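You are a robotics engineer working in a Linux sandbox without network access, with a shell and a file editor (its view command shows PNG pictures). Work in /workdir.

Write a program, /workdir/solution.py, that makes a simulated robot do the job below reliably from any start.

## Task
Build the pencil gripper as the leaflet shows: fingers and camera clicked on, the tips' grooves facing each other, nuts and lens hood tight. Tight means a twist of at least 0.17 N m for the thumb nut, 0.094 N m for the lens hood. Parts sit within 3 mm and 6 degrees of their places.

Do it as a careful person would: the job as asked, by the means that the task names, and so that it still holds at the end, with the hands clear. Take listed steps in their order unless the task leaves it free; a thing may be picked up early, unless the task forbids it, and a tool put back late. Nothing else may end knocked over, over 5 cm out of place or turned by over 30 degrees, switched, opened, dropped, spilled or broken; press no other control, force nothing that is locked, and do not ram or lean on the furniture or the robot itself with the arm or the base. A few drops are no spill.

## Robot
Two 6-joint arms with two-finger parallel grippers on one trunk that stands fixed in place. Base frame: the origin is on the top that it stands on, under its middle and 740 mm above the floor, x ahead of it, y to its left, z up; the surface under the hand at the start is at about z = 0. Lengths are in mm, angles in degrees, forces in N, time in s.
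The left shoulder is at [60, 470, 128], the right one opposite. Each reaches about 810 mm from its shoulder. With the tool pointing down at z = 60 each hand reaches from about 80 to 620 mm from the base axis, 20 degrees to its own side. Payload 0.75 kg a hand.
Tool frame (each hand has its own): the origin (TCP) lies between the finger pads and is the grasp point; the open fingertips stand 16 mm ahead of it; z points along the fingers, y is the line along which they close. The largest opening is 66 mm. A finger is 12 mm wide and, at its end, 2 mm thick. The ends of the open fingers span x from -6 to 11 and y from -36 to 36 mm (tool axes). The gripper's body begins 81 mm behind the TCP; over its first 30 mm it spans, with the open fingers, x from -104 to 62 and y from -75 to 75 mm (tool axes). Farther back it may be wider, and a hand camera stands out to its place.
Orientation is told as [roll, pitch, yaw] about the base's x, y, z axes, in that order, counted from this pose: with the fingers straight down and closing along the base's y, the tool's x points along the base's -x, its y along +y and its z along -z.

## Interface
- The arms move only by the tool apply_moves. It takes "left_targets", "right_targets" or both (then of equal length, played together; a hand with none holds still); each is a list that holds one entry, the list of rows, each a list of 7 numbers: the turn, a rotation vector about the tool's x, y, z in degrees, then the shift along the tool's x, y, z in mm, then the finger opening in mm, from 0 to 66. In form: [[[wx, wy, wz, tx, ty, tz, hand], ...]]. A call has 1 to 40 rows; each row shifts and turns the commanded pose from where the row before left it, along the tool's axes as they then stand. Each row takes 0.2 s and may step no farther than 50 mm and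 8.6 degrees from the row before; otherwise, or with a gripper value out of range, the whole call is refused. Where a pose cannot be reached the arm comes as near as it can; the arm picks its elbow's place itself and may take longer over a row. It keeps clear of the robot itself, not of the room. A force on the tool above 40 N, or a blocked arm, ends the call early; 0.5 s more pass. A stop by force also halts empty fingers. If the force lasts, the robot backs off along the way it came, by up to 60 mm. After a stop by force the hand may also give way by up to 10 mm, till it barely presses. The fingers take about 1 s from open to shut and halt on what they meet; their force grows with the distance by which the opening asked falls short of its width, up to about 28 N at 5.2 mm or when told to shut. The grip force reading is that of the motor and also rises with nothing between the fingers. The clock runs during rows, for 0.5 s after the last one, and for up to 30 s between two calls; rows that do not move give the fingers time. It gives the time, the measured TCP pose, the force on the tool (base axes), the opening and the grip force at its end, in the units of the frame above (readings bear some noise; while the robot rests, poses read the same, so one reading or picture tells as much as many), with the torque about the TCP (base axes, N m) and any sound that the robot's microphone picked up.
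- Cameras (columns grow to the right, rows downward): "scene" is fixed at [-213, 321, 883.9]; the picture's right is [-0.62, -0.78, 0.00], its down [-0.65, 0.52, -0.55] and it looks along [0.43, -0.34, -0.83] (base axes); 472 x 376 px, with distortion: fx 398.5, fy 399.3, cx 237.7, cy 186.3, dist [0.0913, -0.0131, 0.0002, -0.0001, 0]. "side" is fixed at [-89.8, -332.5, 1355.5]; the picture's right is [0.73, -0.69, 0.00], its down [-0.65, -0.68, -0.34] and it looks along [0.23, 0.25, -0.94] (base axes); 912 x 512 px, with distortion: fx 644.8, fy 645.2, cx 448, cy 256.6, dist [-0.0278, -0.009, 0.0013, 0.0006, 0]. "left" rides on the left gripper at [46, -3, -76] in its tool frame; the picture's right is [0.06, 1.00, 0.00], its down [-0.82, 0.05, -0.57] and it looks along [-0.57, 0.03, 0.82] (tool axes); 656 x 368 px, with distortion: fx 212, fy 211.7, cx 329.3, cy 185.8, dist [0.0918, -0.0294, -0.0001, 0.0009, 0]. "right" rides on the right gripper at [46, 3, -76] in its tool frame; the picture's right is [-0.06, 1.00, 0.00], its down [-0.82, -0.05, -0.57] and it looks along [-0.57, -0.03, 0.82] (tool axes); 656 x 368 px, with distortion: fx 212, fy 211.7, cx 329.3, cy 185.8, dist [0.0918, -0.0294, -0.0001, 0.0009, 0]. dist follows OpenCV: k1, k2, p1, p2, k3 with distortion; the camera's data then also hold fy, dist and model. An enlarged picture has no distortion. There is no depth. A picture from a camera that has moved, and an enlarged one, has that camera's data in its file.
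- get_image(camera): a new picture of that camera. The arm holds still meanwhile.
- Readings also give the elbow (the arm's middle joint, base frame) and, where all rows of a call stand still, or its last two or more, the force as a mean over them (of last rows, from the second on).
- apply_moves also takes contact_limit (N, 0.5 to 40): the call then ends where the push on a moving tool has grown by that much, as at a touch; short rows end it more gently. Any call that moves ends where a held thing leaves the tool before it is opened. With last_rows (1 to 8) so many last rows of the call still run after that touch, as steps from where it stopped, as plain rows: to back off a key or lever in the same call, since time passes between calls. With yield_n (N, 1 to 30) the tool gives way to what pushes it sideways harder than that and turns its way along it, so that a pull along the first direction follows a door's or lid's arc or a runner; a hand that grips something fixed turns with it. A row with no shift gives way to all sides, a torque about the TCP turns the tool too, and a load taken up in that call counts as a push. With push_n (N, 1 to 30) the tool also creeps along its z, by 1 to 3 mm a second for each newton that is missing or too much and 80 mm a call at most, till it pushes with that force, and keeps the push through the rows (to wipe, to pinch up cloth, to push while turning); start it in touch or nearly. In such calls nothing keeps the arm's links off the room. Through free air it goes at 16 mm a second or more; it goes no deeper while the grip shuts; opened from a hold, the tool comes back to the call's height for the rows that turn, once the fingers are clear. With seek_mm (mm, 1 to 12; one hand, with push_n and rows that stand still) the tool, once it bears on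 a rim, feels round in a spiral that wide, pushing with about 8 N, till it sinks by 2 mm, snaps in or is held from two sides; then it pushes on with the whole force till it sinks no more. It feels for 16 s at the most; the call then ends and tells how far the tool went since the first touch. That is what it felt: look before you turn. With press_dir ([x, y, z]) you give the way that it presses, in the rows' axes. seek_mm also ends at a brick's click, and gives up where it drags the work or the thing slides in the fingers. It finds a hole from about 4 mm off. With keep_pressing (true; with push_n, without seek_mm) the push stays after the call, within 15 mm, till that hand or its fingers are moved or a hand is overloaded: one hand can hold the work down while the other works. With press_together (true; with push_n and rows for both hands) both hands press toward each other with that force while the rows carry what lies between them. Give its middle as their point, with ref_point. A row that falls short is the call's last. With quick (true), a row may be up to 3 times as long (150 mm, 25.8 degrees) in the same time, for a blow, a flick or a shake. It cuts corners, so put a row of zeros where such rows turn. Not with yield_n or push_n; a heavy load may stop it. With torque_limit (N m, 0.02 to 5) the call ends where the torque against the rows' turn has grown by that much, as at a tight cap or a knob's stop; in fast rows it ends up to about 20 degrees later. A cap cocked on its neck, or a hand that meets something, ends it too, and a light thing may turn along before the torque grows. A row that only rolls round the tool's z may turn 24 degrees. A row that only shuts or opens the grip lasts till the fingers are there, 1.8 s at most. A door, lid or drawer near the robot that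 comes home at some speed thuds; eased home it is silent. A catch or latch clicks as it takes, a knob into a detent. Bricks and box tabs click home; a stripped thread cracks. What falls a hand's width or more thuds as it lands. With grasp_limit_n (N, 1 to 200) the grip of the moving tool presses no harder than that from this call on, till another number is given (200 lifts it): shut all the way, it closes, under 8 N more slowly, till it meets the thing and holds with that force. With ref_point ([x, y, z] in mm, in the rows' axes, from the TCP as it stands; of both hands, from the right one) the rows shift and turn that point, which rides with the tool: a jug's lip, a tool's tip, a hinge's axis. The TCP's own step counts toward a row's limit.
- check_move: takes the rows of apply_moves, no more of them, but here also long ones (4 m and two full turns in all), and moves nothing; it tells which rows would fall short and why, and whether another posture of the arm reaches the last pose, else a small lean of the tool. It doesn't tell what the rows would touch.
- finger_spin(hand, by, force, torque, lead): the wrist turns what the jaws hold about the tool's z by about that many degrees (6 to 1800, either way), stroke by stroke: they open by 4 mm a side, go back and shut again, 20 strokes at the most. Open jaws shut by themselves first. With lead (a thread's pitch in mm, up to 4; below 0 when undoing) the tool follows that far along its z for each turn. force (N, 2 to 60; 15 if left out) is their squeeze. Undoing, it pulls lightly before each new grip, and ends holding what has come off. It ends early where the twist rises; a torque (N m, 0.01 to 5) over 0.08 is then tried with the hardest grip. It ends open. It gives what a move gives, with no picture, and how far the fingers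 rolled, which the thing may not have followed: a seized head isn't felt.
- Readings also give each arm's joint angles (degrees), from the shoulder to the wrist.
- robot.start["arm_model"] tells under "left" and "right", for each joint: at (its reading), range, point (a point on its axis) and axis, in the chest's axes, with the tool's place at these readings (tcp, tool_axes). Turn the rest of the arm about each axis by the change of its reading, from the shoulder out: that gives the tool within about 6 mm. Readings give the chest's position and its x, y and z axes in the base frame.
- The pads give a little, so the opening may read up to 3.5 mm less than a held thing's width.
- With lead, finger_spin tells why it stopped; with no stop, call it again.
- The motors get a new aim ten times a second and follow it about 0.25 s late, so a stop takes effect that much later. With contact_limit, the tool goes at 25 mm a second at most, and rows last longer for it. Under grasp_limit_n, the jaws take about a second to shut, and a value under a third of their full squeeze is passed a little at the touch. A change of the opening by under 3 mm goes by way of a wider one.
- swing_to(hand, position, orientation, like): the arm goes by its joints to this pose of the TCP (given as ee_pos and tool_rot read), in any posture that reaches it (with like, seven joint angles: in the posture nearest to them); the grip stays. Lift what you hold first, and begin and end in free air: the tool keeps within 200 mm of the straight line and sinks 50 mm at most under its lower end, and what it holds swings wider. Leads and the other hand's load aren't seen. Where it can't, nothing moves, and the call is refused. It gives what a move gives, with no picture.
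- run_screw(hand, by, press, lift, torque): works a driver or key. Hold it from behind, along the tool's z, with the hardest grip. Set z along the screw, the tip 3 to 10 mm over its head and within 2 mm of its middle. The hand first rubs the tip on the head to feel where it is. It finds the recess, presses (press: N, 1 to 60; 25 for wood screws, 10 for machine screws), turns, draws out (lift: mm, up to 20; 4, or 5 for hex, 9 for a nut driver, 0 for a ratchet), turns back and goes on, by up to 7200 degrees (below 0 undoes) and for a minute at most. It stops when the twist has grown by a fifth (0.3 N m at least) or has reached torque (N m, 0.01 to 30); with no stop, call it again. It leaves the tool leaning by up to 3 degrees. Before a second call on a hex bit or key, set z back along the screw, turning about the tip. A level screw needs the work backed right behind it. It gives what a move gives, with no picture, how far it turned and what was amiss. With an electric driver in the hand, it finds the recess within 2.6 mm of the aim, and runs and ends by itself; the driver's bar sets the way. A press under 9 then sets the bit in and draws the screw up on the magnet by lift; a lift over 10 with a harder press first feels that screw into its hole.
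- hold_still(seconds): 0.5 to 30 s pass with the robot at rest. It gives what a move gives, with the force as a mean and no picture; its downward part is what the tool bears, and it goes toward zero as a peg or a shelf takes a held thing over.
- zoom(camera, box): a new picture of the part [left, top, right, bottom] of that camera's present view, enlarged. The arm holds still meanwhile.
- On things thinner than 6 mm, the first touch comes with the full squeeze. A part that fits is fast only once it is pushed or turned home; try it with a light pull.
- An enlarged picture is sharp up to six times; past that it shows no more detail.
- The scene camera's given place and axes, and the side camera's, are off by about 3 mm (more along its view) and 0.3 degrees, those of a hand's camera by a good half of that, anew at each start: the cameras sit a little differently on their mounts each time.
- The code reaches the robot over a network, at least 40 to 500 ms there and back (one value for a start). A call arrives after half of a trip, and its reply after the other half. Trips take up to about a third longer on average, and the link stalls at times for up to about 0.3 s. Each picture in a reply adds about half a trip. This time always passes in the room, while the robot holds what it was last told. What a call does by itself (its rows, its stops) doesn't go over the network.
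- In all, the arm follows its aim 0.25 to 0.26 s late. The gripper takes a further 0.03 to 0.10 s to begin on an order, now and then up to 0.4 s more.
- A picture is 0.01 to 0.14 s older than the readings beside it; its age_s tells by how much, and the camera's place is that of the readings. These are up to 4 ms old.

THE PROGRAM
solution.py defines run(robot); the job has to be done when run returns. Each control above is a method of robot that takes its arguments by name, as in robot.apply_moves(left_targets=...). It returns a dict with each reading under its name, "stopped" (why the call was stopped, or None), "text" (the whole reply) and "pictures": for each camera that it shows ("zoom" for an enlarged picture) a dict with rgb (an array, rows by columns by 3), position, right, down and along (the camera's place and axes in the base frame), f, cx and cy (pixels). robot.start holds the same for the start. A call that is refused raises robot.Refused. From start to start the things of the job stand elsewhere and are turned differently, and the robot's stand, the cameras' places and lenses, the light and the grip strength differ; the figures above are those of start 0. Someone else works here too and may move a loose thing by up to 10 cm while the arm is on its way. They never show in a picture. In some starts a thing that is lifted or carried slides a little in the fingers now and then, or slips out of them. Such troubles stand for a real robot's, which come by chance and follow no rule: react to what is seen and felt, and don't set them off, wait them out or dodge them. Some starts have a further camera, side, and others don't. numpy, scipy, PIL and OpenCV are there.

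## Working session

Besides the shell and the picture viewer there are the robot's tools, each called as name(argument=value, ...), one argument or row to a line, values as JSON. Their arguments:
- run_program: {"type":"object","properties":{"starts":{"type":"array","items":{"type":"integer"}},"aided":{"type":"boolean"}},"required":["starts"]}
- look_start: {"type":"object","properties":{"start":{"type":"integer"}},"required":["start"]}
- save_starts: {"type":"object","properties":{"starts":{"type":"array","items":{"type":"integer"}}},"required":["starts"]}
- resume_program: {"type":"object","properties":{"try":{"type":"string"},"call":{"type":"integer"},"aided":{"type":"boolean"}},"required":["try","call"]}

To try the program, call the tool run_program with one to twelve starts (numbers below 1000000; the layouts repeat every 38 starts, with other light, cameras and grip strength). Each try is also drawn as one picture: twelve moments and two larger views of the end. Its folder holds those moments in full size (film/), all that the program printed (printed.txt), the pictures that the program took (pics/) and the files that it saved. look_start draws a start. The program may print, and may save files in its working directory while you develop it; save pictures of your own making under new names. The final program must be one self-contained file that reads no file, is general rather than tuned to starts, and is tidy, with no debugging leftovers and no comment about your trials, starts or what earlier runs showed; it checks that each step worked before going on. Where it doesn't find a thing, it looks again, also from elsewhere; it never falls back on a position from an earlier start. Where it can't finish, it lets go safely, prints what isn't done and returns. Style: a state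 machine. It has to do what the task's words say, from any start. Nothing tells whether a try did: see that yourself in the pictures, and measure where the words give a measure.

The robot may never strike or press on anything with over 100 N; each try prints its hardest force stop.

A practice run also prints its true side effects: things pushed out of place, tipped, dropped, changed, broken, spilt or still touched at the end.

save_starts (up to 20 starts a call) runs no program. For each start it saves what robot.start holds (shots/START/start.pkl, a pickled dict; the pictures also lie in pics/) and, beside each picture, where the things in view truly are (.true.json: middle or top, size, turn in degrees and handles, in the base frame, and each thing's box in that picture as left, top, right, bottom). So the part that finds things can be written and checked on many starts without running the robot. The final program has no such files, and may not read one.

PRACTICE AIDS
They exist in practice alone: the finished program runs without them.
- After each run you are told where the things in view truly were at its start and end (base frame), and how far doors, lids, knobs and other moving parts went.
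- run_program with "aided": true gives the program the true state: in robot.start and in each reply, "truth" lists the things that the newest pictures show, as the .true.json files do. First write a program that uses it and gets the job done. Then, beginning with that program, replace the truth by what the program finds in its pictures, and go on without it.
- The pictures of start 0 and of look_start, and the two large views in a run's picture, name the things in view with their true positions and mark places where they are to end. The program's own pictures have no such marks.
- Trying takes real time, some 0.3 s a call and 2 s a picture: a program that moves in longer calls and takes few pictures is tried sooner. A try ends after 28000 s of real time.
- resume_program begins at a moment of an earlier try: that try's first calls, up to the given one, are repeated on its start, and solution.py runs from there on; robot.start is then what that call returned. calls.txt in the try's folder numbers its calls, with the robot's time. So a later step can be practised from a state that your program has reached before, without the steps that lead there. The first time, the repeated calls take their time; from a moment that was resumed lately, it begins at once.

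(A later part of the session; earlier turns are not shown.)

```bash
cd /workdir/dev && cat p_geom.py p_frames.py
```

```text
import numpy as np
import cv2
from scipy.spatial.transform import Rotation

# ---------------------------------------------------------------- poses
# A pose is a 4x4 matrix; a twist is (shift in mm, rotation vector in rad) in the pose's own axes.

DEG = np.pi / 180
DOWN = np.diag([-1.0, 1.0, -1.0, 1.0])


def pose(shift=(0, 0, 0), turn=None):
    T = np.eye(4)
    T[:3, 3] = shift
    if turn is not None:
        T[:3, :3] = turn
    return T


def rot(vector):
    return cv2.Rodrigues(np.asarray(vector, float))[0]


def at(x=0.0, y=0.0, z=0.0, yaw=0.0):
    return pose((x, y, z), rot((0, 0, yaw * DEG)))


def pitched(angle):
    return pose(turn=rot((0, angle * DEG, 0)))


def inv(T):
    return pose(-T[:3, :3].T @ T[:3, 3], T[:3, :3].T)


def carry(T, points):
    return np.asarray(points, float) @ T[:3, :3].T + T[:3, 3]


def twisted(T, twist):
    return T @ pose(twist[:3], rot(twist[3:]))


def twist_between(A, B):
    D = inv(A) @ B
    return np.r_[D[:3, 3], Rotation.from_matrix(D[:3, :3]).as_rotvec()]


def adjoint(T):
    """Maps a twist in the axes of T to the same motion in the axes that T is given in."""
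    R, (x, y, z) = T[:3, :3], T[:3, 3]
    return np.block([[R, np.array([[0, -z, y], [z, 0, -x], [-y, x, 0]]) @ R], [np.zeros((3, 3)), R]])


def yaw_of(T):
    return np.arctan2(T[1, 0], T[0, 0]) / DEG


def lean_of(T):
    return np.arccos(np.clip(abs(T[2, 2]), 0, 1)) / DEG


def wrap(angle, period=360.0):
    return (angle + period / 2) % period - period / 2


def norm(v):
    return np.linalg.norm(v, axis=-1)


def unit(v):
    return v / np.maximum(norm(v), 1e-12)[..., None]


def spread(shift, turn):
    """Covariance of a twist from standard deviations in mm and degrees."""
    return np.diag(np.r_[np.ones(3) * shift, np.ones(3) * turn * DEG] ** 2)


# ---------------------------------------------------------------- shapes

def rect(w, d, x=0.0, y=0.0, corner=0.0):
    signs = ((1, 1), (-1, 1), (-1, -1), (1, -1))
    if not corner:
        return np.array([(x + a * w / 2, y + b * d / 2) for a, b in signs])
    arc = np.linspace(0, np.pi / 2, 6)
    return np.array([(x + a * (w / 2 - corner) + corner * np.cos(t), y + b * (d / 2 - corner) + corner * np.sin(t))
                     for i, (a, b) in enumerate(signs) for t in arc + i * np.pi / 2])


def disc(diameter, x=0.0, y=0.0, sides=24):
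    t = np.arange(sides) * 2 * np.pi / sides
    return np.c_[np.cos(t), np.sin(t)] * diameter / 2 * (1 + 3.3 / sides ** 2) + (x, y)


def ring(outline, z):
    return np.c_[outline, np.full(len(outline), float(z))]


def prism(outline, low, high):
    return [ring(outline, low), ring(outline, high)]


def tenon(w, d, x, y, low, high, chamfer, taper):
    return prism(rect(w, d, x, y), low, high - taper) + [ring(rect(w - 2 * chamfer, d - 2 * chamfer, x, y), high)]


def pin(diameter, x, low, high, chamfer, taper):
    return prism(disc(diameter, x, 0, 16), low, high - taper) + [ring(disc(diameter - 2 * chamfer, x, 0, 16), high)]


class Shape:
    """Flat faces, which hide what lies behind them, and the edges between them, which show in pictures."""

    def __init__(self, sides, owner, planes, tints, edges):
        self.sides = sides      # the faces' borders: start, end
        self.owner = owner      # the face of each side
        self.planes = planes    # for each face: a point and the normal
        self.tints = tints      # for each face: the name of its colour
        self.edges = edges      # start, end, the two faces' normals, (rounding, weight, 0)

    def __add__(self, other):
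        return Shape(np.r_[self.sides, other.sides], np.r_[self.owner, other.owner + len(self.planes)],
                     np.r_[self.planes, other.planes], np.r_[self.tints, other.tints], np.r_[self.edges, other.edges])

    def __radd__(self, zero):
        return self

    def placed(self, T):
        R = T[:3, :3].T
        planes = np.stack([carry(T, self.planes[:, 0]), self.planes[:, 1] @ R], 1)
        edges = np.concatenate([carry(T, self.edges[:, :2]), self.edges[:, 2:4] @ R, self.edges[:, 4:]], 1)
        return Shape(carry(T, self.sides), self.owner, planes, self.tints, edges)

    def unmarked(self):
        return Shape(self.sides, self.owner, self.planes, self.tints, self.edges[:0])

    def corners(self):
        return self.sides[:, 0]

    def cast(self, rays):
        """Depth and face first met by the rays (x, y, 1) from the origin."""
        depth, face = np.full(len(rays), np.inf), np.full(len(rays), -1)
        offset = (self.planes[:, 0] * self.planes[:, 1]).sum(1)
        usable = offset < 0
        usable[self.owner[self.sides[:, 0, 2] < 3]] = False
        sides, owner = self.sides[usable[self.owner]], self.owner[usable[self.owner]]
        a, b = (sides[:, k, :2] / sides[:, k, 2:] for k in (0, 1))
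        order = np.argsort(rays[:, 1])
        first, last = np.sort(np.searchsorted(rays[order, 1], np.c_[a[:, 1], b[:, 1]]), axis=1).T
        count = last - first
        s = np.repeat(np.arange(len(a)), count)
        r = order[np.arange(len(s)) - np.repeat(np.cumsum(count) - count - first, count)]
        crossed = a[s, 0] + (rays[r, 1] - a[s, 1]) * (b[s, 0] - a[s, 0]) / (b[s, 1] - a[s, 1]) > rays[r, 0]
        pairs, times = np.unique(r[crossed] * len(offset) + owner[s[crossed]], return_counts=True)
        r, f = np.divmod(pairs[times % 2 == 1], len(offset))
        z = offset[f] / ((rays[r] * self.planes[f, 1, :2]).sum(1) + self.planes[f, 1, 2])
        far_first = np.argsort(-z)
        depth[r[far_first]], face[r[far_first]] = z[far_first], f[far_first]
        return depth, face


def solid(rings, tint, holes=(), pockets=(), rounding=0.0, weight=1.0, foot=1.0, top=1.0):
    """A body through anticlockwise rings, with holes through it and pockets in its top.
    foot and top weigh the edges of its first and last ring."""
    sides, owner, planes, edges = [], [], [], []

    def face(loops, normal):
        for loop in loops:
            sides.append(np.stack([loop, np.roll(loop, -1, 0)], 1))
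            owner.append(np.full(len(loop), len(planes)))
        planes.append([loops[0][0], normal])

    def edge(a, b, n1, n2, share):
        edges.append(np.stack([a, b, n1, n2, np.tile([rounding, weight * share, 0], (len(a), 1))], 1))

    def wall(wall_rings, sign, below):
        for low, high in zip(wall_rings, wall_rings[1:]):
            low2, high2 = np.roll(low, -1, 0), np.roll(high, -1, 0)
            normals = sign * unit(np.cross(high2 - low, high - low2))
            for quad, normal in zip(np.stack([low, low2, high2, high], 1), normals):
                face([quad], normal)
            edge(low, low2, np.broadcast_to(below, low.shape), normals, foot if low is wall_rings[0] else 1)
            edge(low, high, np.roll(normals, 1, 0), normals, 1)
            below = normals
        edge(high, high2, normals, np.broadcast_to(up, low.shape), top)

    up = unit(np.cross(rings[-1], np.roll(rings[-1], -1, 0)).sum(0))
    face([rings[0]] + [h[0] for h in holes], -up)
    face([rings[-1]] + [h[-1] for h in (*holes, *pockets)], up)
    wall(rings, 1, -up)
    for hole in holes:
        wall(hole, -1, -up)
    for pocket in pockets:
        face([pocket[0]], up)
        wall(pocket, -1, up)
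    edges = np.concatenate(edges)
    return Shape(np.concatenate(sides), np.concatenate(owner), np.array(planes),
                 np.array([tint] * len(planes), dtype='U8'), edges[edges[:, 4, 1] > 0])


# ---------------------------------------------------------------- pictures and edge fitting

class Picture:
    """An undistorted picture with its camera's pose as read."""

    def __init__(self, data):
        self.f, self.centre = data['f'], np.array([data['cx'], data['cy']]) - PIXEL_ORIGIN
        axes = np.array([data['right'], data['down'], data['along']]).T
        self.read = pose(data['position'], Rotation.from_matrix(axes).as_matrix())
        self.rgb = np.ascontiguousarray(data['rgb'])
        self.size = np.array(self.rgb.shape[1::-1])
        if 'dist' in data:
            lens = np.array([[self.f, 0, self.centre[0]], [0, data['fy'], self.centre[1]], [0, 0, 1]])
            ideal = np.array([[self.f, 0, self.centre[0]], [0, self.f, self.centre[1]], [0, 0, 1]])
            grid = cv2.initUndistortRectifyMap(lens, np.array(data['dist'], float), None, ideal, tuple(self.size), cv2.CV_32FC1)
            self.rgb = cv2.remap(self.rgb, *grid, cv2.INTER_CUBIC, borderMode=cv2.BORDER_REPLICATE)
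        self.tone = cv2.GaussianBlur(np.sqrt(self.rgb.astype(np.float32) + 6), (0, 0), 0.7)
        self.maps = {}

    def project(self, points):
        return points[..., :2] / np.maximum(points[..., 2:], 1e-3) * self.f + self.centre

    def rays(self, pixels):
        return (pixels - self.centre) / self.f

    def inside(self, pixels, margin=0):
        return ((pixels >= margin) & (pixels <= self.size - 1 - margin)).all(-1)

    def sample(self, pixels, image=None):
        grid = pixels.reshape(len(pixels), -1, 2).astype(np.float32)
        values = cv2.remap(self.tone if image is None else image, grid, None, cv2.INTER_LINEAR,
                           borderMode=cv2.BORDER_REPLICATE)
        return values.reshape(pixels.shape[:-1] + (-1,))

    def edge_maps(self, shrink):
        """How much each place of the shrunk picture looks like an edge, for eight directions."""
        if shrink not in self.maps:
            tone = cv2.resize(self.tone, None, fx=1 / shrink, fy=1 / shrink, interpolation=cv2.INTER_AREA)
            gx, gy = cv2.Scharr(tone, -1, 1, 0) / 32, cv2.Scharr(tone, -1, 0, 1) / 32
            xx, xy, yy = (gx * gx).sum(2), (gx * gy).sum(2), (gy * gy).sum(2)
            energy = xx + yy
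            strength = energy / (energy + 0.03 * shrink)
            maps = []
            for t in np.arange(8) * np.pi / 8:
                c, s = float(np.cos(t)), float(np.sin(t))
                maps.append(strength * ((c * c * xx + 2 * c * s * xy + s * s * yy) / (energy + 1e-6)) ** 6)
            maps = np.array([cv2.GaussianBlur(cv2.dilate(m, np.ones((3, 3))), (0, 0), 0.8) for m in maps])
            self.maps[shrink] = maps - 0.5 * maps.mean(0)
        return self.maps[shrink]


PIXEL_ORIGIN = 0.5


def outline(shape, T, picture, screen=None, spacing=6.0, margin=3):
    """Points on the edges of the shape that show when it lies at T before the camera and behind the screen:
    their places and directions in the shape's axes, their weights and the edges they lie on."""
    seen = shape.placed(T)
    a, b, n1, n2, extra = seen.edges.transpose(1, 0, 2)
    front1, front2 = (n1 * a).sum(1) < 0, (n2 * a).sum(1) < 0
    bend = (n1 * n2).sum(1)
    rim = front1 != front2
    shown = (rim | (front1 & front2 & (bend < 0.87))) & (np.minimum(a[:, 2], b[:, 2]) > 10)
    length = norm(picture.project(a) - picture.project(b)) * shown
    ends = np.cumsum(length)
    marks = np.arange(spacing / 2, ends[-1] if len(ends) else 0, spacing)
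    e = np.searchsorted(ends, marks)
    t = (ends[e] - marks) / length[e]
    points = a[e] + (b - a)[e] * t[:, None]
    pixels = picture.project(points)
    keep = picture.inside(pixels, margin)
    e, t, points, pixels = e[keep], t[keep], points[keep], pixels[keep]
    keep = seen.cast(picture.rays(pixels))[0] > points[:, 2] - 0.15
    if screen is not None and len(e):
        around = pixels[:, None] + [[2, 2], [-2, 2], [2, -2], [-2, -2]]
        nearest = screen.cast(picture.rays(around.reshape(-1, 2)))[0].reshape(-1, 4).min(1)
        keep &= nearest > points[:, 2] - 1.0 - 8 * points[:, 2] / picture.f
    e, t, points = e[keep], t[keep], points[keep]
    along, middle = unit(b - a)[e], unit(n1 + n2)[e]
    graze = unit(np.cross(along, points))
    graze *= np.sign((graze * middle).sum(1))[:, None]
    inward = middle * np.sqrt(2 / np.maximum(1 + bend[e], 0.2))[:, None]
    points = points + extra[e, :1] * (np.where(rim[e, None], graze, middle) - inward)
    return carry(inv(T), points), along @ T[:3, :3], extra[e, 1] * np.where(rim[e], 1.0, 0.6), (e, t)


def edge_normals(picture, T, points, along):
    pixels = picture.project(carry(T, points))
    tangent = unit(picture.project(carry(T, points + 0.01 * along)) - pixels)
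    return pixels, tangent[:, ::-1] * (1, -1)


def edge_slopes(picture, T, points, normals):
    """How far each point moves across its edge in the picture for each component of a twist of T."""
    P = carry(T, points)
    d = np.c_[normals, -(normals * P[:, :2]).sum(1) / P[:, 2]] * (picture.f / P[:, 2:]) @ T[:3, :3]
    return np.c_[d, np.cross(points, d)]


def edges_across(picture, pixels, normals, reach):
    """The steps of colour along each normal: their distances in pixels and how clear they are."""
    steps = np.arange(-reach - 2, reach + 3)
    tangent = normals[:, ::-1] * (1, -1)
    grid = (pixels[:, None, None] + normals[:, None, None] * steps[None, :, None, None]
            + tangent[:, None, None] * np.array([-2.0, 0, 2])[None, None, :, None])
    profile = picture.sample(grid).mean(2)
    slope = norm(profile[:, 2:] - profile[:, :-2]) / 2
    before, here, after = slope[:, :-2], slope[:, 1:-1], slope[:, 2:]
    peak = (here > before) & (here >= after)
    offset = steps[2:-2] + 0.5 * (before - after) / np.minimum(before - 2 * here + after, -1e-6) * peak
    clear = peak * here ** 4 / (here ** 4 + 0.14 ** 4) * np.minimum(1, 0.6 + 0.5 * here)
    return offset, clear


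class Fit:
    """A fitted pose, the information that the pictures hold on it, and the share of its edges that they show."""

    def __init__(self, T, info, pull, quality, count):
        self.T, self.info, self.pull, self.quality, self.count = T, info, pull, quality, count


def refine(views, shape, T, expected, doubt, reach=8, spacing=6.0):
    """Fits the pose T of a shape to the edges in views of (picture, camera pose, screen before the shape),
    held to the expected pose with the covariance doubt."""
    hold = np.linalg.inv(doubt)
    rounds = [(reach, (reach / 2, reach / 3, reach / 4, reach / 6))] * (reach > 4) + [(4, (1.6, 1.2, 0.9)), (3, (0.8, 0.7))]
    for far, blurs in rounds:
        found = []
        for picture, camera, screen in views:
            rel = inv(camera) @ T
            points, along, weight, _ = outline(shape, rel, picture, screen, spacing)
            if len(points):
                pixels, normals = edge_normals(picture, rel, points, along)
                offset, clear = edges_across(picture, pixels, normals, far)
                found.append((edge_slopes(picture, rel, points, normals), offset, clear, weight))
        if not found:
            return Fit(T, np.zeros((6, 6)), np.zeros(6), 0.0, 0)
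        J, offset, clear, weight = map(np.concatenate, zip(*found))
        worth = weight / (0.5 ** 2 * max(3.0, len(J) / 40))
        pulled, x = twist_between(T, expected), np.zeros(6)
        for blur in np.repeat(blurs, 2):
            match = clear * np.exp(-0.5 * ((offset - (J @ x)[:, None]) / blur) ** 2)
            total = match.sum(1)
            aim = (match * offset).sum(1) / (total + 1e-9)
            w = worth * total / (total + 0.15) * min(1, (1.2 / blur) ** 2)
            info = J.T @ (J * w[:, None])
            x = np.linalg.solve(info + hold, J.T @ (w * aim) + hold @ pulled)
        T = twisted(T, x)
    near = (clear * np.exp(-0.5 * ((offset - (J @ x)[:, None]) / 1.0) ** 2)).max(1)
    return Fit(T, info, J.T @ (w * (aim - J @ x)), float(near @ weight / weight.sum()), len(J))


def slide(picture, shape, T, radius, screen=None, shrink=3, count=2):
    """The best shifts of the shape's outline within the picture, up to radius pixels, as (score, shift)."""
    points, along, weight, _ = outline(shape, T, picture, screen, 2.5 * shrink, -radius)
    if len(points) < 8:
        return []
    pixels, normals = edge_normals(picture, T, points, along)
    r = int(radius / shrink) + 1
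    maps = picture.edge_maps(shrink)
    maps = np.pad(maps, ((0, 0), (2 * r + 2,) * 2, (2 * r + 2,) * 2), constant_values=0.15)
    bins = np.round(np.arctan2(normals[:, 1], normals[:, 0]) * 8 / np.pi).astype(int) % 8
    cells = np.round((pixels + 0.5) / shrink - 0.5).astype(int) + r + 2
    score = np.zeros((2 * r + 1, 2 * r + 1), np.float32)
    for k, (u, v), w in zip(bins, cells, weight / weight.sum()):
        score += float(w) * maps[k, v:v + 2 * r + 1, u:u + 2 * r + 1]
    vs, us = np.nonzero(score >= cv2.dilate(score, np.ones((5, 5))))
    best = np.argsort(-score[vs, us])[:count]
    return [(float(score[vs[i], us[i]]), np.array([us[i] - r, vs[i] - r]) * float(shrink)) for i in best]


def shifted_in_view(picture, T, shift, centre):
    """The pose before the camera that moves the shape's centre by so many pixels at the same distance."""
    P = carry(T, centre)
    ray = np.r_[picture.rays(picture.project(P) + shift), 1]
    return pose(unit(ray) * norm(P) - P) @ T
from p_geom import *

# ---------------------------------------------------------------- what is known of all poses

class Estimate:
    """One Kalman filter over the errors of all frames: arms, cameras and things."""

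    def __init__(self):
        self.frames, self.cov = [], np.zeros((0, 0))

    def add(self, frame):
        self.frames.append(frame)
        self.cov = np.pad(self.cov, (0, 6))
        return slice(len(self.cov) - 6, len(self.cov))

    def slopes(self, viewer, frame):
        return adjoint(inv(frame.pose())) @ (frame.motion() - viewer.motion())

    def doubt(self, viewer, frame):
        H = self.slopes(viewer, frame)
        return H @ self.cov @ H.T

    def learn(self, viewer, frame, seen, info, pull, floor):
        """Takes in that the frame was seen at this pose from the viewer. floor is the least doubt of such a sight."""
        H, total = self.slopes(viewer, frame), np.zeros(len(self.cov))
        for _ in range(3):
            H = self.slopes(viewer, frame)
            miss = twist_between(inv(viewer.pose()) @ frame.pose(), seen) + H @ total
            gain = self.cov @ H.T @ np.linalg.inv(np.eye(6) + info @ (H @ self.cov @ H.T + floor))
            step = gain @ (info @ miss + pull) - total
            for each in self.frames:
                each.correct(step[each.slot])
            total += step
        self.cov = self.cov - gain @ info @ H @ self.cov
        self.cov = (self.cov + self.cov.T) / 2


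class Frame:
    """A pose in the axes of a parent frame."""

    def __init__(self, estimate, parent, local, doubt):
        self.estimate, self.slot = estimate, estimate.add(self)
        self.put(parent, local, doubt)

    def put(self, parent, local, doubt):
        self.parent, self.local = parent, local
        self.estimate.cov[self.slot] = self.estimate.cov[:, self.slot] = 0
        self.loosen(doubt)

    def loosen(self, doubt):
        self.estimate.cov[self.slot, self.slot] += doubt

    def pose(self):
        return self.local if self.parent is None else self.parent.pose() @ self.local

    def own_motion(self):
        return adjoint(self.pose())

    def motion(self):
        """The twist in the base axes that each error of the estimate gives this frame."""
        G = np.zeros((6, len(self.estimate.cov))) if self.parent is None else self.parent.motion()
        G[:, self.slot] += self.own_motion()
        return G

    def correct(self, twist):
        self.local = twisted(self.local, twist)
```

```bash
cd /workdir/dev && cat p_arm.py p_parts.py
```

```text
from p_frames import *

# ---------------------------------------------------------------- arms

ELBOW, FOREARM, HAND = np.array([59.55, 0, 300]), 300.0, 199.85
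UPPER, CRANK = norm(ELBOW), np.arctan2(ELBOW[0], ELBOW[2])
JOINT_RANGE = np.array([[-170, -100, 12, -170, 14, -171], [170, 68, 172, 170, 123, 171]])
JOINT_LAG = np.array([[-0.15, -1.9, -0.7, -0.3, -0.3, -0.25], [0.15, 0.1, 0.15, 0.3, 0.3, 0.25]])
JOINT_SCATTER = np.array([0.07, 0.1, 0.2, 0.17, 0.17, 0.15])
WIDEST = 66.0


def linkage(sign, joints):
    """The tool's pose from the shoulder, and the twist of each joint."""
    q = np.asarray(joints) * DEG
    waist = rot((0, 0, sign * q[0]))
    elbow, forearm = waist @ rot((0, q[1], 0)) @ ELBOW, waist @ rot((0, q[1] + q[2], 0))
    wrist, rolled = elbow + FOREARM * forearm[:, 2], forearm @ rot((0, 0, sign * q[3]))
    tool = rolled @ rot((0, q[4], 0)) @ rot((0, 0, sign * q[5]))
    axes = np.array([(0, 0, sign), waist[:, 1], waist[:, 1], sign * forearm[:, 2], rolled[:, 1], sign * tool[:, 2]])
    points = np.array([np.zeros(3), np.zeros(3), elbow, wrist, wrist, wrist])
    return pose(wrist + HAND * tool[:, 2], tool), np.c_[np.cross(points, axes), axes].T


def solve_joints(sign, T):
    """The joints that bring the tool to T from the shoulder, or None beyond the arm's length."""
    wrist = T[:3, 3] - HAND * T[:3, 2]
    span, bearing = norm(wrist), np.arctan2(wrist[1], wrist[0])
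    if not 20 < span < UPPER + FOREARM:
        return None
    lift = np.arctan2(norm(wrist[:2]), wrist[2]) - np.arccos((UPPER ** 2 + span ** 2 - FOREARM ** 2) / (2 * UPPER * span))
    bend = np.arccos((span ** 2 - UPPER ** 2 - FOREARM ** 2) / (2 * UPPER * FOREARM))
    M = (rot((0, 0, bearing)) @ rot((0, lift + bend, 0))).T @ T[:3, :3]
    return np.array([sign * bearing, lift - CRANK, bend + CRANK, sign * np.arctan2(M[1, 2], M[0, 2]),
                     np.arccos(np.clip(M[2, 2], -1, 1)), sign * np.arctan2(M[2, 1], -M[2, 0])]) / DEG


class Links(Frame):
    """The tool from the shoulder. Its errors are the offsets of the joints' readings."""

    def __init__(self, estimate, parent, sign):
        self.sign, self.read, self.offsets = sign, np.zeros(6), np.zeros(6)
        super().__init__(estimate, parent, np.eye(4), np.diag(np.array([1.2, 1.0, 1.0, 2.0, 2.0, 4.0]) * DEG) ** 2)

    def own_motion(self):
        return adjoint(self.parent.pose()) @ self.twists

    def correct(self, twist):
        self.offsets = self.offsets + twist / DEG
        self.local, self.twists = linkage(self.sign, self.read + self.offsets)


class Arm:
    """Moves one arm to true poses, making up for the errors of its readings and the friction of its joints."""

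    def __init__(self, link, estimate, side):
        self.link, self.estimate, self.side = link, estimate, side
        self.sign = 1 if side == 'right' else -1
        self.shoulder = at(60, -470 * self.sign, 128.2)
        self.stand = Frame(estimate, None, self.shoulder, spread(2.5, 0.35))
        self.links = Links(estimate, self.stand, self.sign)
        self.tool = Frame(estimate, self.links, np.eye(4), spread(0.25, 0.07))
        self.lag, self.opening = JOINT_LAG.copy(), WIDEST
        self.update(link.robot.start)
        self.command = self.read_pose(self.joints + self.lag.mean(0))
        mount = inv(self.read_pose(self.joints)) @ Picture(link.robot.start['pictures'][side]).read
        self.mount, self.camera = mount, Frame(estimate, self.tool, mount, spread([1.3, 1.3, 2.5], 0.15))
        self.last_look = self.tool.pose()

    def read_pose(self, joints):
        return self.shoulder @ linkage(self.sign, joints)[0]

    def update(self, reply):
        """Takes the readings; the pose read sharpens the rounded joint angles."""
        q = np.delete(reply[self.side + '_joint angles'], 2)
        turn = Rotation.from_euler('xyz', reply[self.side + '_tool_rot'], degrees=True).as_matrix()
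        T, twists = linkage(self.sign, q)
        scale = 1 / np.r_[[0.1] * 3, [0.05 * DEG] * 3]
        J = scale[:, None] * (adjoint(inv(T)) @ twists) * DEG
        miss = scale * twist_between(self.shoulder @ T, pose(reply[self.side + '_ee_pos'], turn) @ DOWN)
        self.joints = self.links.read = q + np.linalg.solve(J.T @ J + np.eye(6) / 0.035 ** 2, J.T @ miss)
        self.links.correct(np.zeros(6))
        self.width = reply[self.side + '_gripper_width']

    def age(self):
        """What a look taught about the play of the arm holds only near the pose of that look."""
        moved = twist_between(self.last_look, self.tool.pose())
        kept = np.exp(-norm(moved[:3]) / 150 - norm(moved[3:]) / (60 * DEG))
        slot, cov = self.tool.slot, self.estimate.cov
        self.tool.local = twisted(np.eye(4), kept * twist_between(np.eye(4), self.tool.local))
        cov[slot] *= kept
        cov[:, slot] *= kept
        self.tool.loosen((1 - kept ** 2) * spread(0.25, 0.07))
        self.links.loosen(np.eye(6) * (0.01 * DEG) ** 2)
        self.last_look = self.tool.pose()

    def pose(self):
        return self.tool.pose()

    def joints_for(self, T):
        q = solve_joints(self.sign, inv(self.stand.local) @ T @ inv(self.tool.local))
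        if q is None:
            return None
        q = wrap(q - self.links.offsets)
        return q if (q > JOINT_RANGE[0]).all() and (q < JOINT_RANGE[1]).all() else None

    def pose_at(self, joints):
        return self.stand.local @ linkage(self.sign, joints + self.links.offsets)[0] @ self.tool.local

    def play(self, commands, opening=None, rest=1, **limits):
        """Commands these joint angles row by row."""
        self.opening = self.opening if opening is None else float(np.clip(opening, 0, WIDEST))
        rows = []
        for q in commands:
            goal = self.read_pose(q)
            whole = twist_between(self.command, goal)
            for left in range(int(max(norm(whole[:3]) / 48, norm(whole[3:]) / (8.3 * DEG))) + 1, 0, -1):
                step = twist_between(self.command, goal) / left
                self.command = twisted(self.command, step)
                rows.append([*map(float, step[3:] / DEG), *map(float, step[:3]), self.opening])
        rows += [[0.0] * 6 + [self.opening]] * rest
        for first in range(0, len(rows), 40):
            reply = self.link.call('apply_moves', **{self.side + '_targets': [rows[first:first + 40]]}, **limits)
            if reply['stopped']:
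                self.command = self.read_pose(self.joints + self.lag.mean(0))
                return False
        return True

    def follow(self, path, opening=None, rest=1):
        """Leads the joints along the path, each commanded ahead by its lag in the way that it turns."""
        before, lead, commands = self.joints, self.lag.mean(0), []
        for q in path:
            turning = abs(q - before) > 0.04
            lead = np.where(turning, np.where(q > before, self.lag[1], self.lag[0]), lead)
            before = np.where(turning, q, before)
            commands.append(q + lead)
        return self.play(commands, opening, rest)

    def line(self, goal, pace, start=None):
        """Joint angles along the straight way to the pose, eased at both ends; None if it can't be reached."""
        first, last = self.joints if start is None else start, self.joints_for(goal)
        if last is None:
            return None
        origin = self.pose_at(first)[:3, 3]
        count = int(1.3 * max(norm(goal[:3, 3] - origin) / pace, abs(last - first).max() / 7)) + 1
        path = []
        for t in np.arange(1, count + 1) / count:
            t = t - 0.6 * np.sin(2 * np.pi * t) / (2 * np.pi)
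            blend = first + t * (last - first)
            q = self.joints_for(pose(origin + t * (goal[:3, 3] - origin), self.pose_at(blend)[:3, :3]))
            path.append(blend if q is None or abs(q - blend).max() > 60 else q)
        return path

    def move(self, *goals, pace=25.0, opening=None, rest=1):
        path = [self.joints]
        for goal in goals:
            leg = self.line(goal, pace, path[-1])
            if leg is None:
                raise Trouble('a pose is out of reach')
            path += leg
        return self.follow(path[1:], opening, rest)

    def nudge(self, steps):
        """Turns some joints by these small steps while the others rest, and learns how far they lag."""
        before, way = self.joints, (steps > 0).astype(int)
        lead = np.where(steps == 0, self.lag.mean(0), self.lag[way, range(6)])
        done = self.play([before + steps + lead])
        short = np.clip(before + steps - self.joints, -0.5, 0.5) * (steps != 0)
        self.lag[way, range(6)] += 0.35 * short
        self.lag = np.clip(self.lag, JOINT_LAG - 1.3, JOINT_LAG + 1.3)
        return done

    def miss(self, goal, point):
        """How far the tool is from the goal at a point of the goal, in the base axes."""
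        now = self.pose()
        held = carry(inv(goal), point)
        return np.r_[point - carry(now, held), Rotation.from_matrix(goal[:3, :3] @ now[:3, :3].T).as_rotvec() / DEG]

    def slopes(self, point):
        """How the point and the tool move for a degree of each joint."""
        J = adjoint(pose(-point)) @ self.links.own_motion()
        return np.r_[J[:3] * DEG, J[3:]]

    def settle(self, goal, point, tolerance, tries=14):
        """Nudges as few joints as will do till the tool is within the tolerance (x, y, z, and degrees about them)."""
        tolerance = np.array(tolerance, float)
        for attempt in range(tries):
            miss = self.miss(goal, point) / tolerance
            if max(norm(miss[:2]), abs(miss[2:]).max()) < 1 + 0.6 * attempt / tries:
                return True
            J, options = self.slopes(point) / tolerance[:, None], []
            for choice in range(1, 64):
                used = (choice >> np.arange(6)) % 2
                A = J * used
                steps = np.linalg.solve(A.T @ A + 0.05 * np.eye(6), A.T @ miss) * used
                options.append((norm(miss - A @ steps) ** 2 + 0.2 * ((A * JOINT_SCATTER) ** 2).sum() + 0.03 * used.sum(), steps))
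            if not self.nudge(min(options, key=lambda option: option[0])[1]):
                break
        return False

    def grip(self, opening, **limits):
        """Opens or shuts the fingers while the joints rest."""
        self.play([self.joints + self.lag.mean(0)], rest=0)
        return self.play([], opening, rest=3, **limits)

    def resync(self):
        """After a stop or a spin the commanded pose is unknown; a swing in free air sets it anew."""
        T = self.read_pose(self.joints + self.lag.mean(0))
        angles = Rotation.from_matrix((T @ DOWN)[:3, :3]).as_euler('xyz', degrees=True)
        try:
            self.link.call('swing_to', hand=self.side, position=T[:3, 3].tolist(), orientation=angles.tolist(),
                           like=np.insert(self.joints, 2, 0).tolist())
            self.command = T
        except self.link.robot.Refused:
            pass


class Trouble(Exception):
    """A step that went wrong."""


class Link:
    """Passes calls to the robot and its readings to the arms."""

    def __init__(self, robot):
        self.robot, self.arms, self.clicks = robot, [], 0

    def call(self, name, **arguments):
        reply = getattr(self.robot, name)(**arguments)
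        for arm in self.arms:
            if arm.side + '_joint angles' in reply:
                arm.update(reply)
        self.reply = reply
        return reply
from p_arm import *

# ---------------------------------------------------------------- the kit
# The axes of the base: x along its studs, y toward the camera post, z up. A part's origin is under its middle.

PLATE = rect(110, 56, corner=8)


def block(w, d, low, high, tint, x=0.0, y=0.0, **more):
    return solid(prism(rect(w, d, x, y), low, high), tint, **more)


def tube(outer, inner, low, high, tint, **more):
    return solid(prism(disc(outer), low, high), tint, [prism(disc(inner), low, high)], **more)


def plate(low, high, tint, openings, bore=6.7, rounding=0.45, **more):
    holes = [disc(bore, x, 0, 16) for x in (-46, 46)] + openings
    return solid(prism(PLATE, low, high), tint, [prism(hole, low, high) for hole in holes], rounding=rounding, **more)


def base_shape():
    return (block(150, 116, 0, 7.5, 'black', y=8, rounding=0.5, weight=0.25)
            + solid(prism(disc(40, sides=12), 7.5, 22), 'metal', weight=0)
            + solid(prism(PLATE, 21.7, 28), 'metal', rounding=0.45)
            + block(25.9, 33, 21.7, 27.8, 'metal', y=44.5, rounding=0.45)
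            + solid(tenon(10.05, 10.05, 0, 48.1, 27.8, 43.9, 1.5, 2.35), 'metal')
            + solid(prism(rect(36.7, 36.7), 28, 32.8), 'black', [prism(rect(31.3, 31.3), 28, 32.8)], rounding=0.3)
            + block(9.05, 42.8, 28, 35.7, 'white', x=28, pockets=[prism(rect(3.2, 37, 28), 29, 35.7)])
            + sum(solid(pin(5.75, x, 28, 93.1, 0.85, 1.6), 'metal') for x in (-46.05, 46.05))
            + sum(solid(prism(disc(9, x, y, 12), 7.5, 9), 'metal', foot=0) for x in (-64.1, 64.1) for y in (-40.05, 40.05)))


def board_shape():
    return block(2.5, 36, 0, 26, 'green') + sum(
        block(1.5, 10, 9, 22, 'black', x=2 * k, y=-7 * k) + block(1.8, 9.9, 12.8, 16.9, 'metal', x=2.15 * k, y=8 * k)
        for k in (-1, 1))


def motor_shape():
    return (block(29.8, 29.8, 0, 6.2, 'metal', rounding=1.2, top=0) + block(29.8, 29.8, 6.2, 23.8, 'black', rounding=1.2)
            + block(29.8, 29.8, 23.8, 30.3, 'metal', rounding=1.2, foot=0) + solid(pin(5.8, 0, 30.3, 56, 1.4, 2.3), 'metal'))


def guide_shape():
    return (solid(prism(PLATE, 0, 5), 'blue', [prism(disc(8, sides=16), 0, 5)], rounding=0.45, top=0)
            + plate(5, 16, 'blue', [rect(76.3, 48.4)], foot=0)
            + sum(block(21, 18.75, 5, 14.9, 'blue', x=x, rounding=0.45) for x in (-27.7, 27.7)))


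def pinion_shape():
    tooth = [(9.2, -1.1), (11.85, -1.1), (13.75, -0.48), (13.75, 0.48), (11.85, 1.1), (9.2, 1.1)]
    teeth = np.concatenate([tooth @ rot((0, 0, angle * DEG))[:2, :2].T for angle in range(15, 360, 30)])
    return solid(prism(teeth, 0, 10), 'brass', [prism(disc(7), 0, 10)])


def jaw_shape():
    tooth = [(-2.02, -2.22), (-0.54, -6.6), (0.54, -6.6), (2.02, -2.22)]
    teeth = [(x + 2 * np.pi * k, y) for k in range(-4, 5) for x, y in tooth]
    return (solid(prism(np.array([(-32, 6.5), (-32, -2.22), *teeth, (32, -2.22), (32, 6.5)]), 0, 9.9), 'grey')
            + solid(tenon(12, 9, -16, 2.1, 9.9, 34, 1.45, 2.35), 'grey'))


def finger_shape():
    return (block(18.75, 15.7, 0, 16.7, 'white', y=10, rounding=0.65) + block(12, 19.1, 0, 16.7, 'white', y=-7.3, rounding=0.65)
            + solid(tenon(8, 12, 0, -8.95, 16.7, 52, 1.45, 2.25), 'white'))


def tip_shape():
    head = np.array([(-7.35, 15.7), (7.35, 15.7), (7.35, 19.15), (4.2, 23), (7.35, 26.9), (7.35, 30), (-2.1, 30), (-7.35, 23.9)])
    return (block(14.4, 18.1, 0, 15.7, 'red', rounding=0.6, top=0)
            + solid([np.insert(head, 1, y, axis=1) for y in (9.2, -9.2)], 'red', rounding=0.3))


class Kind:
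    """A sort of part. It looks the same again after a turn of period degrees (0: it is round).
    grip is the point between the finger ends, width the part's there along its y, and rest what it comes on."""

    def __init__(self, name, shape, period, grip, width, rest=None):
        self.name, self.shape, self.period, self.grip, self.width, self.rest = name, shape, period, np.array(grip, float), width, rest
        self.low, self.high = shape.corners().min(0), shape.corners().max(0)
        self.centre, self.radius = (self.low + self.high) / 2, norm(self.high - self.low) / 2


BASE = Kind('base', base_shape(), 360, (0, 0, 0), 0)
BOARD = Kind('driver board', board_shape(), 180, (0, 0, 12), 36, block(40.1, 56, -5, 7.65, 'wood', rounding=0.45))
MOTOR = Kind('motor', motor_shape(), 90, (0, 0, 14), 29.8)
RING = Kind('light ring', plate(0, 8, 'mint', [rect(76, 48.1)], 6.4), 180, (0, 0, 2), 56)
SHELL = Kind('motor shell', plate(0, 24, 'black', [rect(76.1, 48.1)], 6.9), 180, (0, 0, 10), 56)
GUIDE = Kind('jaw guide', guide_shape(), 180, (0, 0, 4), 56)
PINION = Kind('pinion', pinion_shape(), 30, (0, 0, 2.5), 26.8)
JAW = Kind('toothed jaw', jaw_shape(), 360, (-16, 2.1, 16), 9)
COVER = Kind('slotted cover', plate(0, 6, 'metal', [rect(57.8, 10.6, 0, y) for y in (-19.1, 19.1)] + [disc(16.75)], 6.8, 0.3),
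             180, (0, 0, 1.3), 56, block(70.1, 40.3, -12, 0, 'wood'))
BEARING = Kind('ball bearing', tube(15.5, 7.15, 0, 9.5, 'metal', rounding=0.5) + tube(13.7, 9.65, 9.5, 9.55, 'red', foot=0),
               0, (0, 0, 4), 15.5)
NUT = Kind('thumb nut', solid(prism(disc(13.7), 0, 12.15), 'brass') + tube(23.7, 6.6, 12.15, 24, 'brass'), 0, (0, 0, 11), 23.7)
FINGER = Kind('gripper finger', finger_shape(), 360, (0, -8.95, 24), 12)
TIP = Kind('grooved tip', tip_shape(), 360, (0, 0, 10), 18.3)
POST = Kind('camera post', block(18.75, 18.75, 0, 40, 'orange', rounding=1.05) + solid(tenon(8.95, 8.95, 0, 0, 40, 49, 1.45, 2.2), 'orange'),
            90, (0, 0, 26), 18.75)
CAMERA = Kind('camera', solid(prism(rect(28.05, 28.05, corner=4.25), 0, 23.9), 'grey', rounding=0.25)
              + solid(pin(11.45, 0, 23.9, 30.7, 0.9, 1.2), 'black'), 90, (0, 0, 11), 28)
HOOD = Kind('lens hood', tube(21.8, 12.45, 0, 13.9, 'black'), 0, (0, 0, 2.5), 21.8)


class Step:
    """A part's seat on the base, the height of its origin when it first meets what takes it, and the step of that."""

    def __init__(self, kind, seat, entry, on=None):
        self.kind, self.seat, self.entry, self.on = kind, seat, entry, on


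STEPS = [Step(BOARD, at(28, 0, 28), 35.7), Step(MOTOR, at(0, 0, 28), 32.8),
         Step(RING, at(0, 0, 28), 93.1), Step(SHELL, at(0, 0, 36), 93.1), Step(GUIDE, at(0, 0, 60), 93.1),
         Step(PINION, at(0, 0, 65), 84, on=1),
         Step(JAW, at(0, 16.9, 65), 76, on=4), Step(JAW, at(0, -16.9, 65, 180), 76, on=4),
         Step(COVER, at(0, 0, 76), 99), Step(BEARING, at(0, 0, 75), 84, on=1),
         Step(NUT, at(-46, 0, 82), 93.1), Step(NUT, at(46, 0, 82), 93.1),
         Step(FINGER, at(-16, 9, 82.5), 99, on=6), Step(FINGER, at(16, -9, 82.5, 180), 99, on=7),
         Step(TIP, at(-16, 0, 120), 134.5, on=12), Step(TIP, at(16, 0, 120, 180), 134.5, on=13),
         Step(POST, at(0, 48.1, 28), 43.9), Step(CAMERA, at(0, 48.1, 68), 77, on=16), Step(HOOD, at(0, 48.1, 92), 98.7, on=17)]


# ---------------------------------------------------------------- the gripper

def finger_rings(levels):
    return [ring(rect(front - back, outer - inner, (front + back) / 2, (inner + outer) / 2), z)
            for z, back, front, inner, outer in levels]


FINGER_END = solid(finger_rings([(-30, -17.4, 17.55, 4.35, 22.35), (16, -1.37, 8.63, -0.1, 1.55)]), 'black', foot=0)
FINGER_ROOT = solid(finger_rings([(-70, -22, 27, 4, 32), (-52, -26, 31, 4, 34), (-44, -23, 28.5, 4, 34),
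                                  (-38, -20, 24, 4, 32), (-30, -17, 15, 4, 24)]), 'black', weight=0)


def both_fingers(shape, width):
    one = shape.placed(at(y=width / 2))
    return one + one.placed(np.diag([1.0, -1, 1, 1]))
```

```bash
cd /workdir/dev && cat p_sight.py x_debug.py x_t1.py build.py
```

```text
from p_parts import *

# ---------------------------------------------------------------- looking

class Thing(Frame):
    """A frame with the shape of its kind; while it stands as it came, its rest belongs to that."""

    def __init__(self, estimate, kind, parent, local, doubt, resting=False):
        super().__init__(estimate, parent, local, doubt)
        self.kind, self.resting = kind, resting

    def shape(self):
        return self.kind.shape + self.kind.rest if self.resting else self.kind.shape


def trial_twists(picture, shape, T, doubt, step, period):
    """Twists that cover the doubt of the pose as far as shifts within the picture don't, step pixels apart;
    also the twist for a shift of a pixel and how far such shifts may go."""
    corners = shape.corners()[::max(1, len(shape.corners()) // 40)]
    slopes = np.stack([edge_slopes(picture, T, corners, np.tile(way, (len(corners), 1))) for way in np.eye(2)], 1)
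    mean = slopes.mean(0)
    shifts = mean @ doubt @ mean.T
    per_pixel = doubt @ mean.T @ np.linalg.inv(shifts)
    values, axes = np.linalg.eigh(doubt - per_pixel @ mean @ doubt)
    rest = axes * np.sqrt(np.maximum(values, 0))
    _, sizes, ways = np.linalg.svd((slopes - mean).reshape(-1, 6) @ rest / np.sqrt(len(corners)), full_matrices=False)
    twists = np.zeros((1, 6))
    for size, way in zip(sizes[:2], ways):
        twist = rest @ way
        far = min(2.5, (period or 360) * DEG / 2 / max(abs(twist[5]), 1e-9))
        count = min(int(far * size / step + 0.5), 18)
        twists = (twists[:, None] + np.linspace(-far, far, 2 * count + 1)[:, None] * twist * (count > 0)).reshape(-1, 6)
    return twists, per_pixel, 3 * np.sqrt(np.linalg.eigvalsh(shifts).max())


def locate(picture, shape, T, doubt, screen, period=360):
    """The best fit of a shape that is expected at T before the camera."""
    middle = pose((shape.corners().min(0) + shape.corners().max(0)) / 2)
    centred, A = shape.placed(inv(middle)), adjoint(inv(middle))
    size = norm(centred.corners()).max() * picture.f / norm((T @ middle)[:3, 3])
    shrink = int(np.clip(size / 35, 1, 4))
    twists, per_pixel, radius = trial_twists(picture, centred, T @ middle, A @ doubt @ A.T, 1.5 * shrink + 1, period)
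    starts = [T]
    if radius > 6 or len(twists) > 1:
        found = []
        for twist in twists:
            trial = twisted(T @ middle, twist)
            for score, shift in slide(picture, centred, trial, min(radius + 4, 260), screen, shrink):
                moved = twisted(T @ middle, twist + per_pixel @ shift)
                wanted = picture.project(trial[:3, 3]) + shift
                moved = shifted_in_view(picture, moved, wanted - picture.project(moved[:3, 3]), np.zeros(3))
                found.append((score - 0.03 * (norm(shift) / (radius + 4)) ** 2, moved @ inv(middle)))
        starts = [start for _, start in sorted(found, key=lambda each: -each[0])[:3]] or starts
    spacing = np.clip(size / 25, 2.5, 6)
    fits = [refine([(picture, np.eye(4), screen)], shape, start, T, doubt, 3 + 2 * shrink, spacing) for start in starts]
    return max(fits, key=lambda fit: fit.quality)


class Eye:
    """A camera: takes enlarged pictures of things and lets the estimate learn from them."""

    def __init__(self, cell, name, arm=None):
        self.cell, self.name, self.arm = cell, name, arm
        self.data = cell.link.robot.start['pictures'][name]
        self.plain = Picture(self.data)
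        self.frame = arm.camera if arm else Frame(cell.estimate, None, self.plain.read, spread([2.5, 2.5, 5], 0.3))

    def pixels(self, points):
        """Where points of the base frame lie in the plain picture, lens and all."""
        seen = carry(inv(self.frame.pose()), points)
        rays = np.clip(seen[:, :2] / np.maximum(seen[:, 2:], 5), -1.6, 1.6)
        k, r2 = self.data['dist'], (rays ** 2).sum(1, keepdims=True)
        return rays * (1 + k[0] * r2 + k[1] * r2 ** 2) * self.plain.f + self.plain.centre

    def take(self, box=None):
        """A picture of the box, or the plain one."""
        if box is None:
            data = self.cell.link.call('get_image', camera=self.name)['pictures'][self.name]
        else:
            data = self.cell.link.call('zoom', camera=self.name, box=[float(side) for side in box])['pictures']['zoom']
        picture = Picture(data)
        read = self.arm.read_pose(self.arm.joints) @ self.arm.mount if self.arm else self.plain.read
        picture.turn = pose(turn=read[:3, :3].T @ picture.read[:3, :3])
        if self.arm:
            self.arm.age()
        return picture

    def aim(self, points, margin=0.0, most=5.0):
        """An enlarged picture that holds the points with a margin in mm."""
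        pixels, size = self.pixels(points), self.plain.size
        pad = margin * self.plain.f / norm(points - self.frame.pose()[:3, 3]).min() + 3
        low, high = np.clip(pixels.min(0) - pad, 0, size), np.clip(pixels.max(0) + pad, 0, size)
        half = size / 2 * np.clip(((high - low) / size).max(), 1 / most, 1)
        if half[0] > 0.36 * size[0]:
            return self.take()
        middle = np.clip((low + high) / 2, half, size - half)
        return self.take([*(middle - half), *(middle + half)])

    def screen(self, picture, but=()):
        """All that may hide a thing in the picture, in the camera's axes."""
        seen_from, shapes = inv(self.frame.pose() @ picture.turn), []
        for arm in self.cell.arms:
            if arm not in but and (arm is self.arm or self.arm is None):
                shapes.append(both_fingers(FINGER_END + FINGER_ROOT, arm.width).placed(seen_from @ arm.pose()))
        for thing in self.cell.things:
            centre = carry(seen_from @ thing.pose(), thing.kind.centre)
            if thing not in but and centre[2] > 10 and picture.inside(picture.project(centre), -1.5 * thing.kind.radius * picture.f / centre[2]):
                shapes.append(thing.shape().unmarked().placed(seen_from @ thing.pose()))
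        return sum(shapes) if shapes else None

    def floor(self, picture, frame, centre):
        """The least doubt of one sight, as the shapes are only known so well; most of it lies along the view."""
        ray = (inv(frame.pose()) @ self.frame.pose())[:3, 3] - centre
        doubt = spread(0.06 + 0.3 * norm(ray) / picture.f, 0.15)
        doubt[:3, :3] += np.outer(ray, ray) * 0.003 ** 2
        return adjoint(pose(centre)) @ doubt @ adjoint(pose(centre)).T

    def fit(self, picture, thing):
        T = inv(self.frame.pose() @ picture.turn) @ thing.pose()
        doubt = self.cell.estimate.doubt(self.frame, thing) + self.floor(picture, thing, thing.kind.centre)
        return locate(picture, thing.shape(), T, doubt, self.screen(picture, [thing]), thing.kind.period)

    def accept(self, picture, frame, fit, centre):
        self.cell.estimate.learn(self.frame, frame, picture.turn @ fit.T, fit.info, fit.pull, self.floor(picture, frame, centre))

    def see(self, picture, thing, least=0.45):
        """Fits the thing to the picture and, if it shows there, learns from that."""
        fit = self.fit(picture, thing)
        shown = fit.quality >= least and fit.count >= 20
        if shown:
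            self.accept(picture, thing, fit, thing.kind.centre)
        return shown

    def look(self, thing, margin=4.0, least=0.45):
        return self.see(self.aim(carry(thing.pose(), thing.shape().corners()), margin), thing, least)

    def see_fingers(self, picture):
        """The fingers' outline tells how the camera sits on the hand."""
        arm = self.arm
        T = inv(self.frame.pose() @ picture.turn) @ arm.pose()
        fit = locate(picture, both_fingers(FINGER_END, arm.width), T, self.cell.estimate.doubt(self.frame, arm.tool) + spread(0.1, 0.05),
                     both_fingers(FINGER_ROOT, arm.width).placed(T))
        if fit.quality > 0.4:
            self.accept(picture, arm.tool, fit, np.zeros(3))
        return fit.quality > 0.4


class Cell:
    """The robot and all that it knows of its table."""

    def __init__(self, robot):
        self.link, self.estimate, self.things = Link(robot), Estimate(), []
        self.arms = self.link.arms = [Arm(self.link, self.estimate, side) for side in ('left', 'right')]
        for arm in self.arms:
            arm.eye = Eye(self, arm.side, arm)
        self.fixed = [Eye(self, name) for name in ('side', 'scene') if name in robot.start['pictures']]

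    def add(self, kind, T, doubt, resting=False):
        self.things.append(Thing(self.estimate, kind, None, T, doubt, resting))
        return self.things[-1]


def on_table(shift, turn):
    return spread([shift, shift, 0.05], [0.05, 0.05, turn])
from p_sight import *
# dev only: trace to trace.txt and overlays to ov/
import os,time,pickle
np.set_printoptions(precision=2,suppress=True,linewidth=200)
_T=open('trace.txt','w');_N=[0,0,0.];_T0=time.process_time()
def say(*a): print(f'[{_N[0]}]',*a,file=_T,flush=True)
def tw(t): return np.r_[t[:3],t[3:]/DEG].round(2)
_call=Link.call
def call(self,name,**k):
    r=_call(self,name,**k);_N[0]+=1
    if name in('apply_moves','finger_spin','hold_still','swing_to'):
        s=k.get('hand') or ('left' if 'left_targets' in k else 'right');a=[x for x in self.arms if x.side==s][0]
        more=[l for l in r['text'].split('\n') if not l.startswith(('left','right','chest','t:'))]
        qc=solve_joints(a.sign,inv(a.shoulder)@a.command)
        say('    ',name[:5],s[0],len(k.get(s+'_targets',[[]])[0]),a.pose()[:3,3].round(1),'lag',None if qc is None else wrap(qc-a.joints).round(2),'F',r[s+'_contact_force'],'Mz',r[s+'_wrist_torque'][2],'w',a.width,'g',r[s+'_grasp_force'],{x:v for x,v in k.items() if not x.endswith('targets') and name!='swing_to'} or '',*more)
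    return r
Link.call=call
def draw(picture,shape,T,screen,name,T0=None):
    im=(255*(picture.rgb/255.)**.7).astype(np.uint8)
    for X,c in((T0,(255,0,255)),(T,(0,255,255))):
        if X is None: continue
        pts=outline(shape,X,picture,screen,3 if X is T else 7)[0]
        for u,v in picture.project(carry(X,pts)).round().astype(int):
            if 0<=v<im.shape[0] and 0<=u<im.shape[1]: im[v,u]=c
    _N[1]+=1;cv2.imwrite(f'ov_{_N[0]:04d}_{_N[1]:03d}_{name.split()[-1]}.jpg',im[...,::-1],[1,92])
_fit=Eye.fit
def fit(self,picture,thing):
    t=time.process_time();T0=inv(self.frame.pose()@picture.turn)@thing.pose();f=_fit(self,picture,thing)
    say('  fit',self.name,thing.kind.name,'q %.2f n %d f %.0f'%(f.quality,f.count,picture.f),'moved',tw(twist_between(T0,f.T)),'%.1fs'%(time.process_time()-t))
    draw(picture,thing.shape(),f.T,self.screen(picture,[thing]),thing.kind.name,T0);return f
Eye.fit=fit
def calib(a): say('  calib',a.side,a.links.offsets.round(2),tw(twist_between(a.shoulder,a.stand.local)),tw(twist_between(a.mount,a.camera.local)),tw(twist_between(np.eye(4),a.tool.local)))
from x_debug import *
def watching(point,yaw,distance,lean=0,off=-0.2):
    T=at(yaw=yaw)@DOWN@pitched(lean);return pose(point-carry(T,np.array([46.6,0,-75.9])+unit(np.array([off,0,1]))*distance))@T
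def run(robot):
    c=Cell(robot);L,R=c.arms
    base=c.add(BASE,at(265,-55,0,-90),spread([10,10,.05],[.02,.02,1]))
    for e in c.fixed[:1]: e.look(base,20)
    for a in c.arms:
        say('fingers',a.eye.see_fingers(a.eye.take([200,95,456,239])));calib(a);a.resync()
    L.move(at(250,300,250)@DOWN)
    for a in(R,L):
        for yaw,d,lean in((0,260,0),(90,200,0),(-90,200,0),(0,200,20)):
            T=watching(carry(base.pose(),[0,0,40]),yaw,d,lean)
            if a.joints_for(T) is None: say('no reach');continue
            a.move(T,pace=35,rest=2);a.eye.look(base,25 if d>250 else 5);calib(a)
        a.move(at(250,-300*a.sign,250)@DOWN,pace=35)
    say(base.pose())
    # fine positioning
    for k in range(8):
        G=at(300+k*3,-150-k*5,120,k*25-90)@DOWN;R.move(pose((0,0,25))@G);R.move(G,pace=8);p=carry(G,[0,0,30]);n=_N[0]
        ok=R.settle(G,p,[.35,.35,1.2,.8,.8,.4]);say('settled',ok,_N[0]-n,R.miss(G,p));R.nudge(np.array([0,.6,0,0,0,0]));say('   shoulder',R.miss(G,p))
    say(R.lag)
    # press on the table
    G=at(330,-220,40)@DOWN;R.move(pose((0,0,60))@G,opening=0);R.move(G,pace=10)
    for z in(24,20,18,16,14,12,8,4,0,-5,-10,-15,-20):
        q=R.joints_for(at(330,-220,z)@DOWN);R.play([q+R.lag[1]*[0,1,1,0,0,0]],rest=3);say('z',z,R.pose()[:3,3],c.link.reply['right_mean force'])
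    R.move(G);R.move(at(330,-220,25)@DOWN)
    q=R.joints_for(at(330,-220,-10)@DOWN);R.play([q],contact_limit=6);R.play([],rest=3);R.move(G);R.resync()
    R.move(at(330,-220,25)@DOWN);R.play([],rest=8,push_n=10);R.play([],rest=3);R.move(G);R.resync();R.move(at(330,-220,200)@DOWN)
# build.py [extra dev files...]: concatenates the parts into ../solution.py
import sys,re,os
parts=[p for p in 'p_geom p_frames p_arm p_parts p_sight p_find p_plan p_job'.split() if os.path.exists(f'/workdir/dev/{p}.py')]
out=''
for p in parts+sys.argv[1:]:
    s=open(f'/workdir/dev/{p}.py').read();s=re.sub(r'^from [px]_\w+ import \*\n+','',s,flags=re.M)
    out+=s.rstrip('\n')+'\n\n\n'
open('/workdir/solution.py','w').write(out.rstrip('\n')+'\n')
compile(out,'solution.py','exec');print(out.count('\n'),'lines')
```

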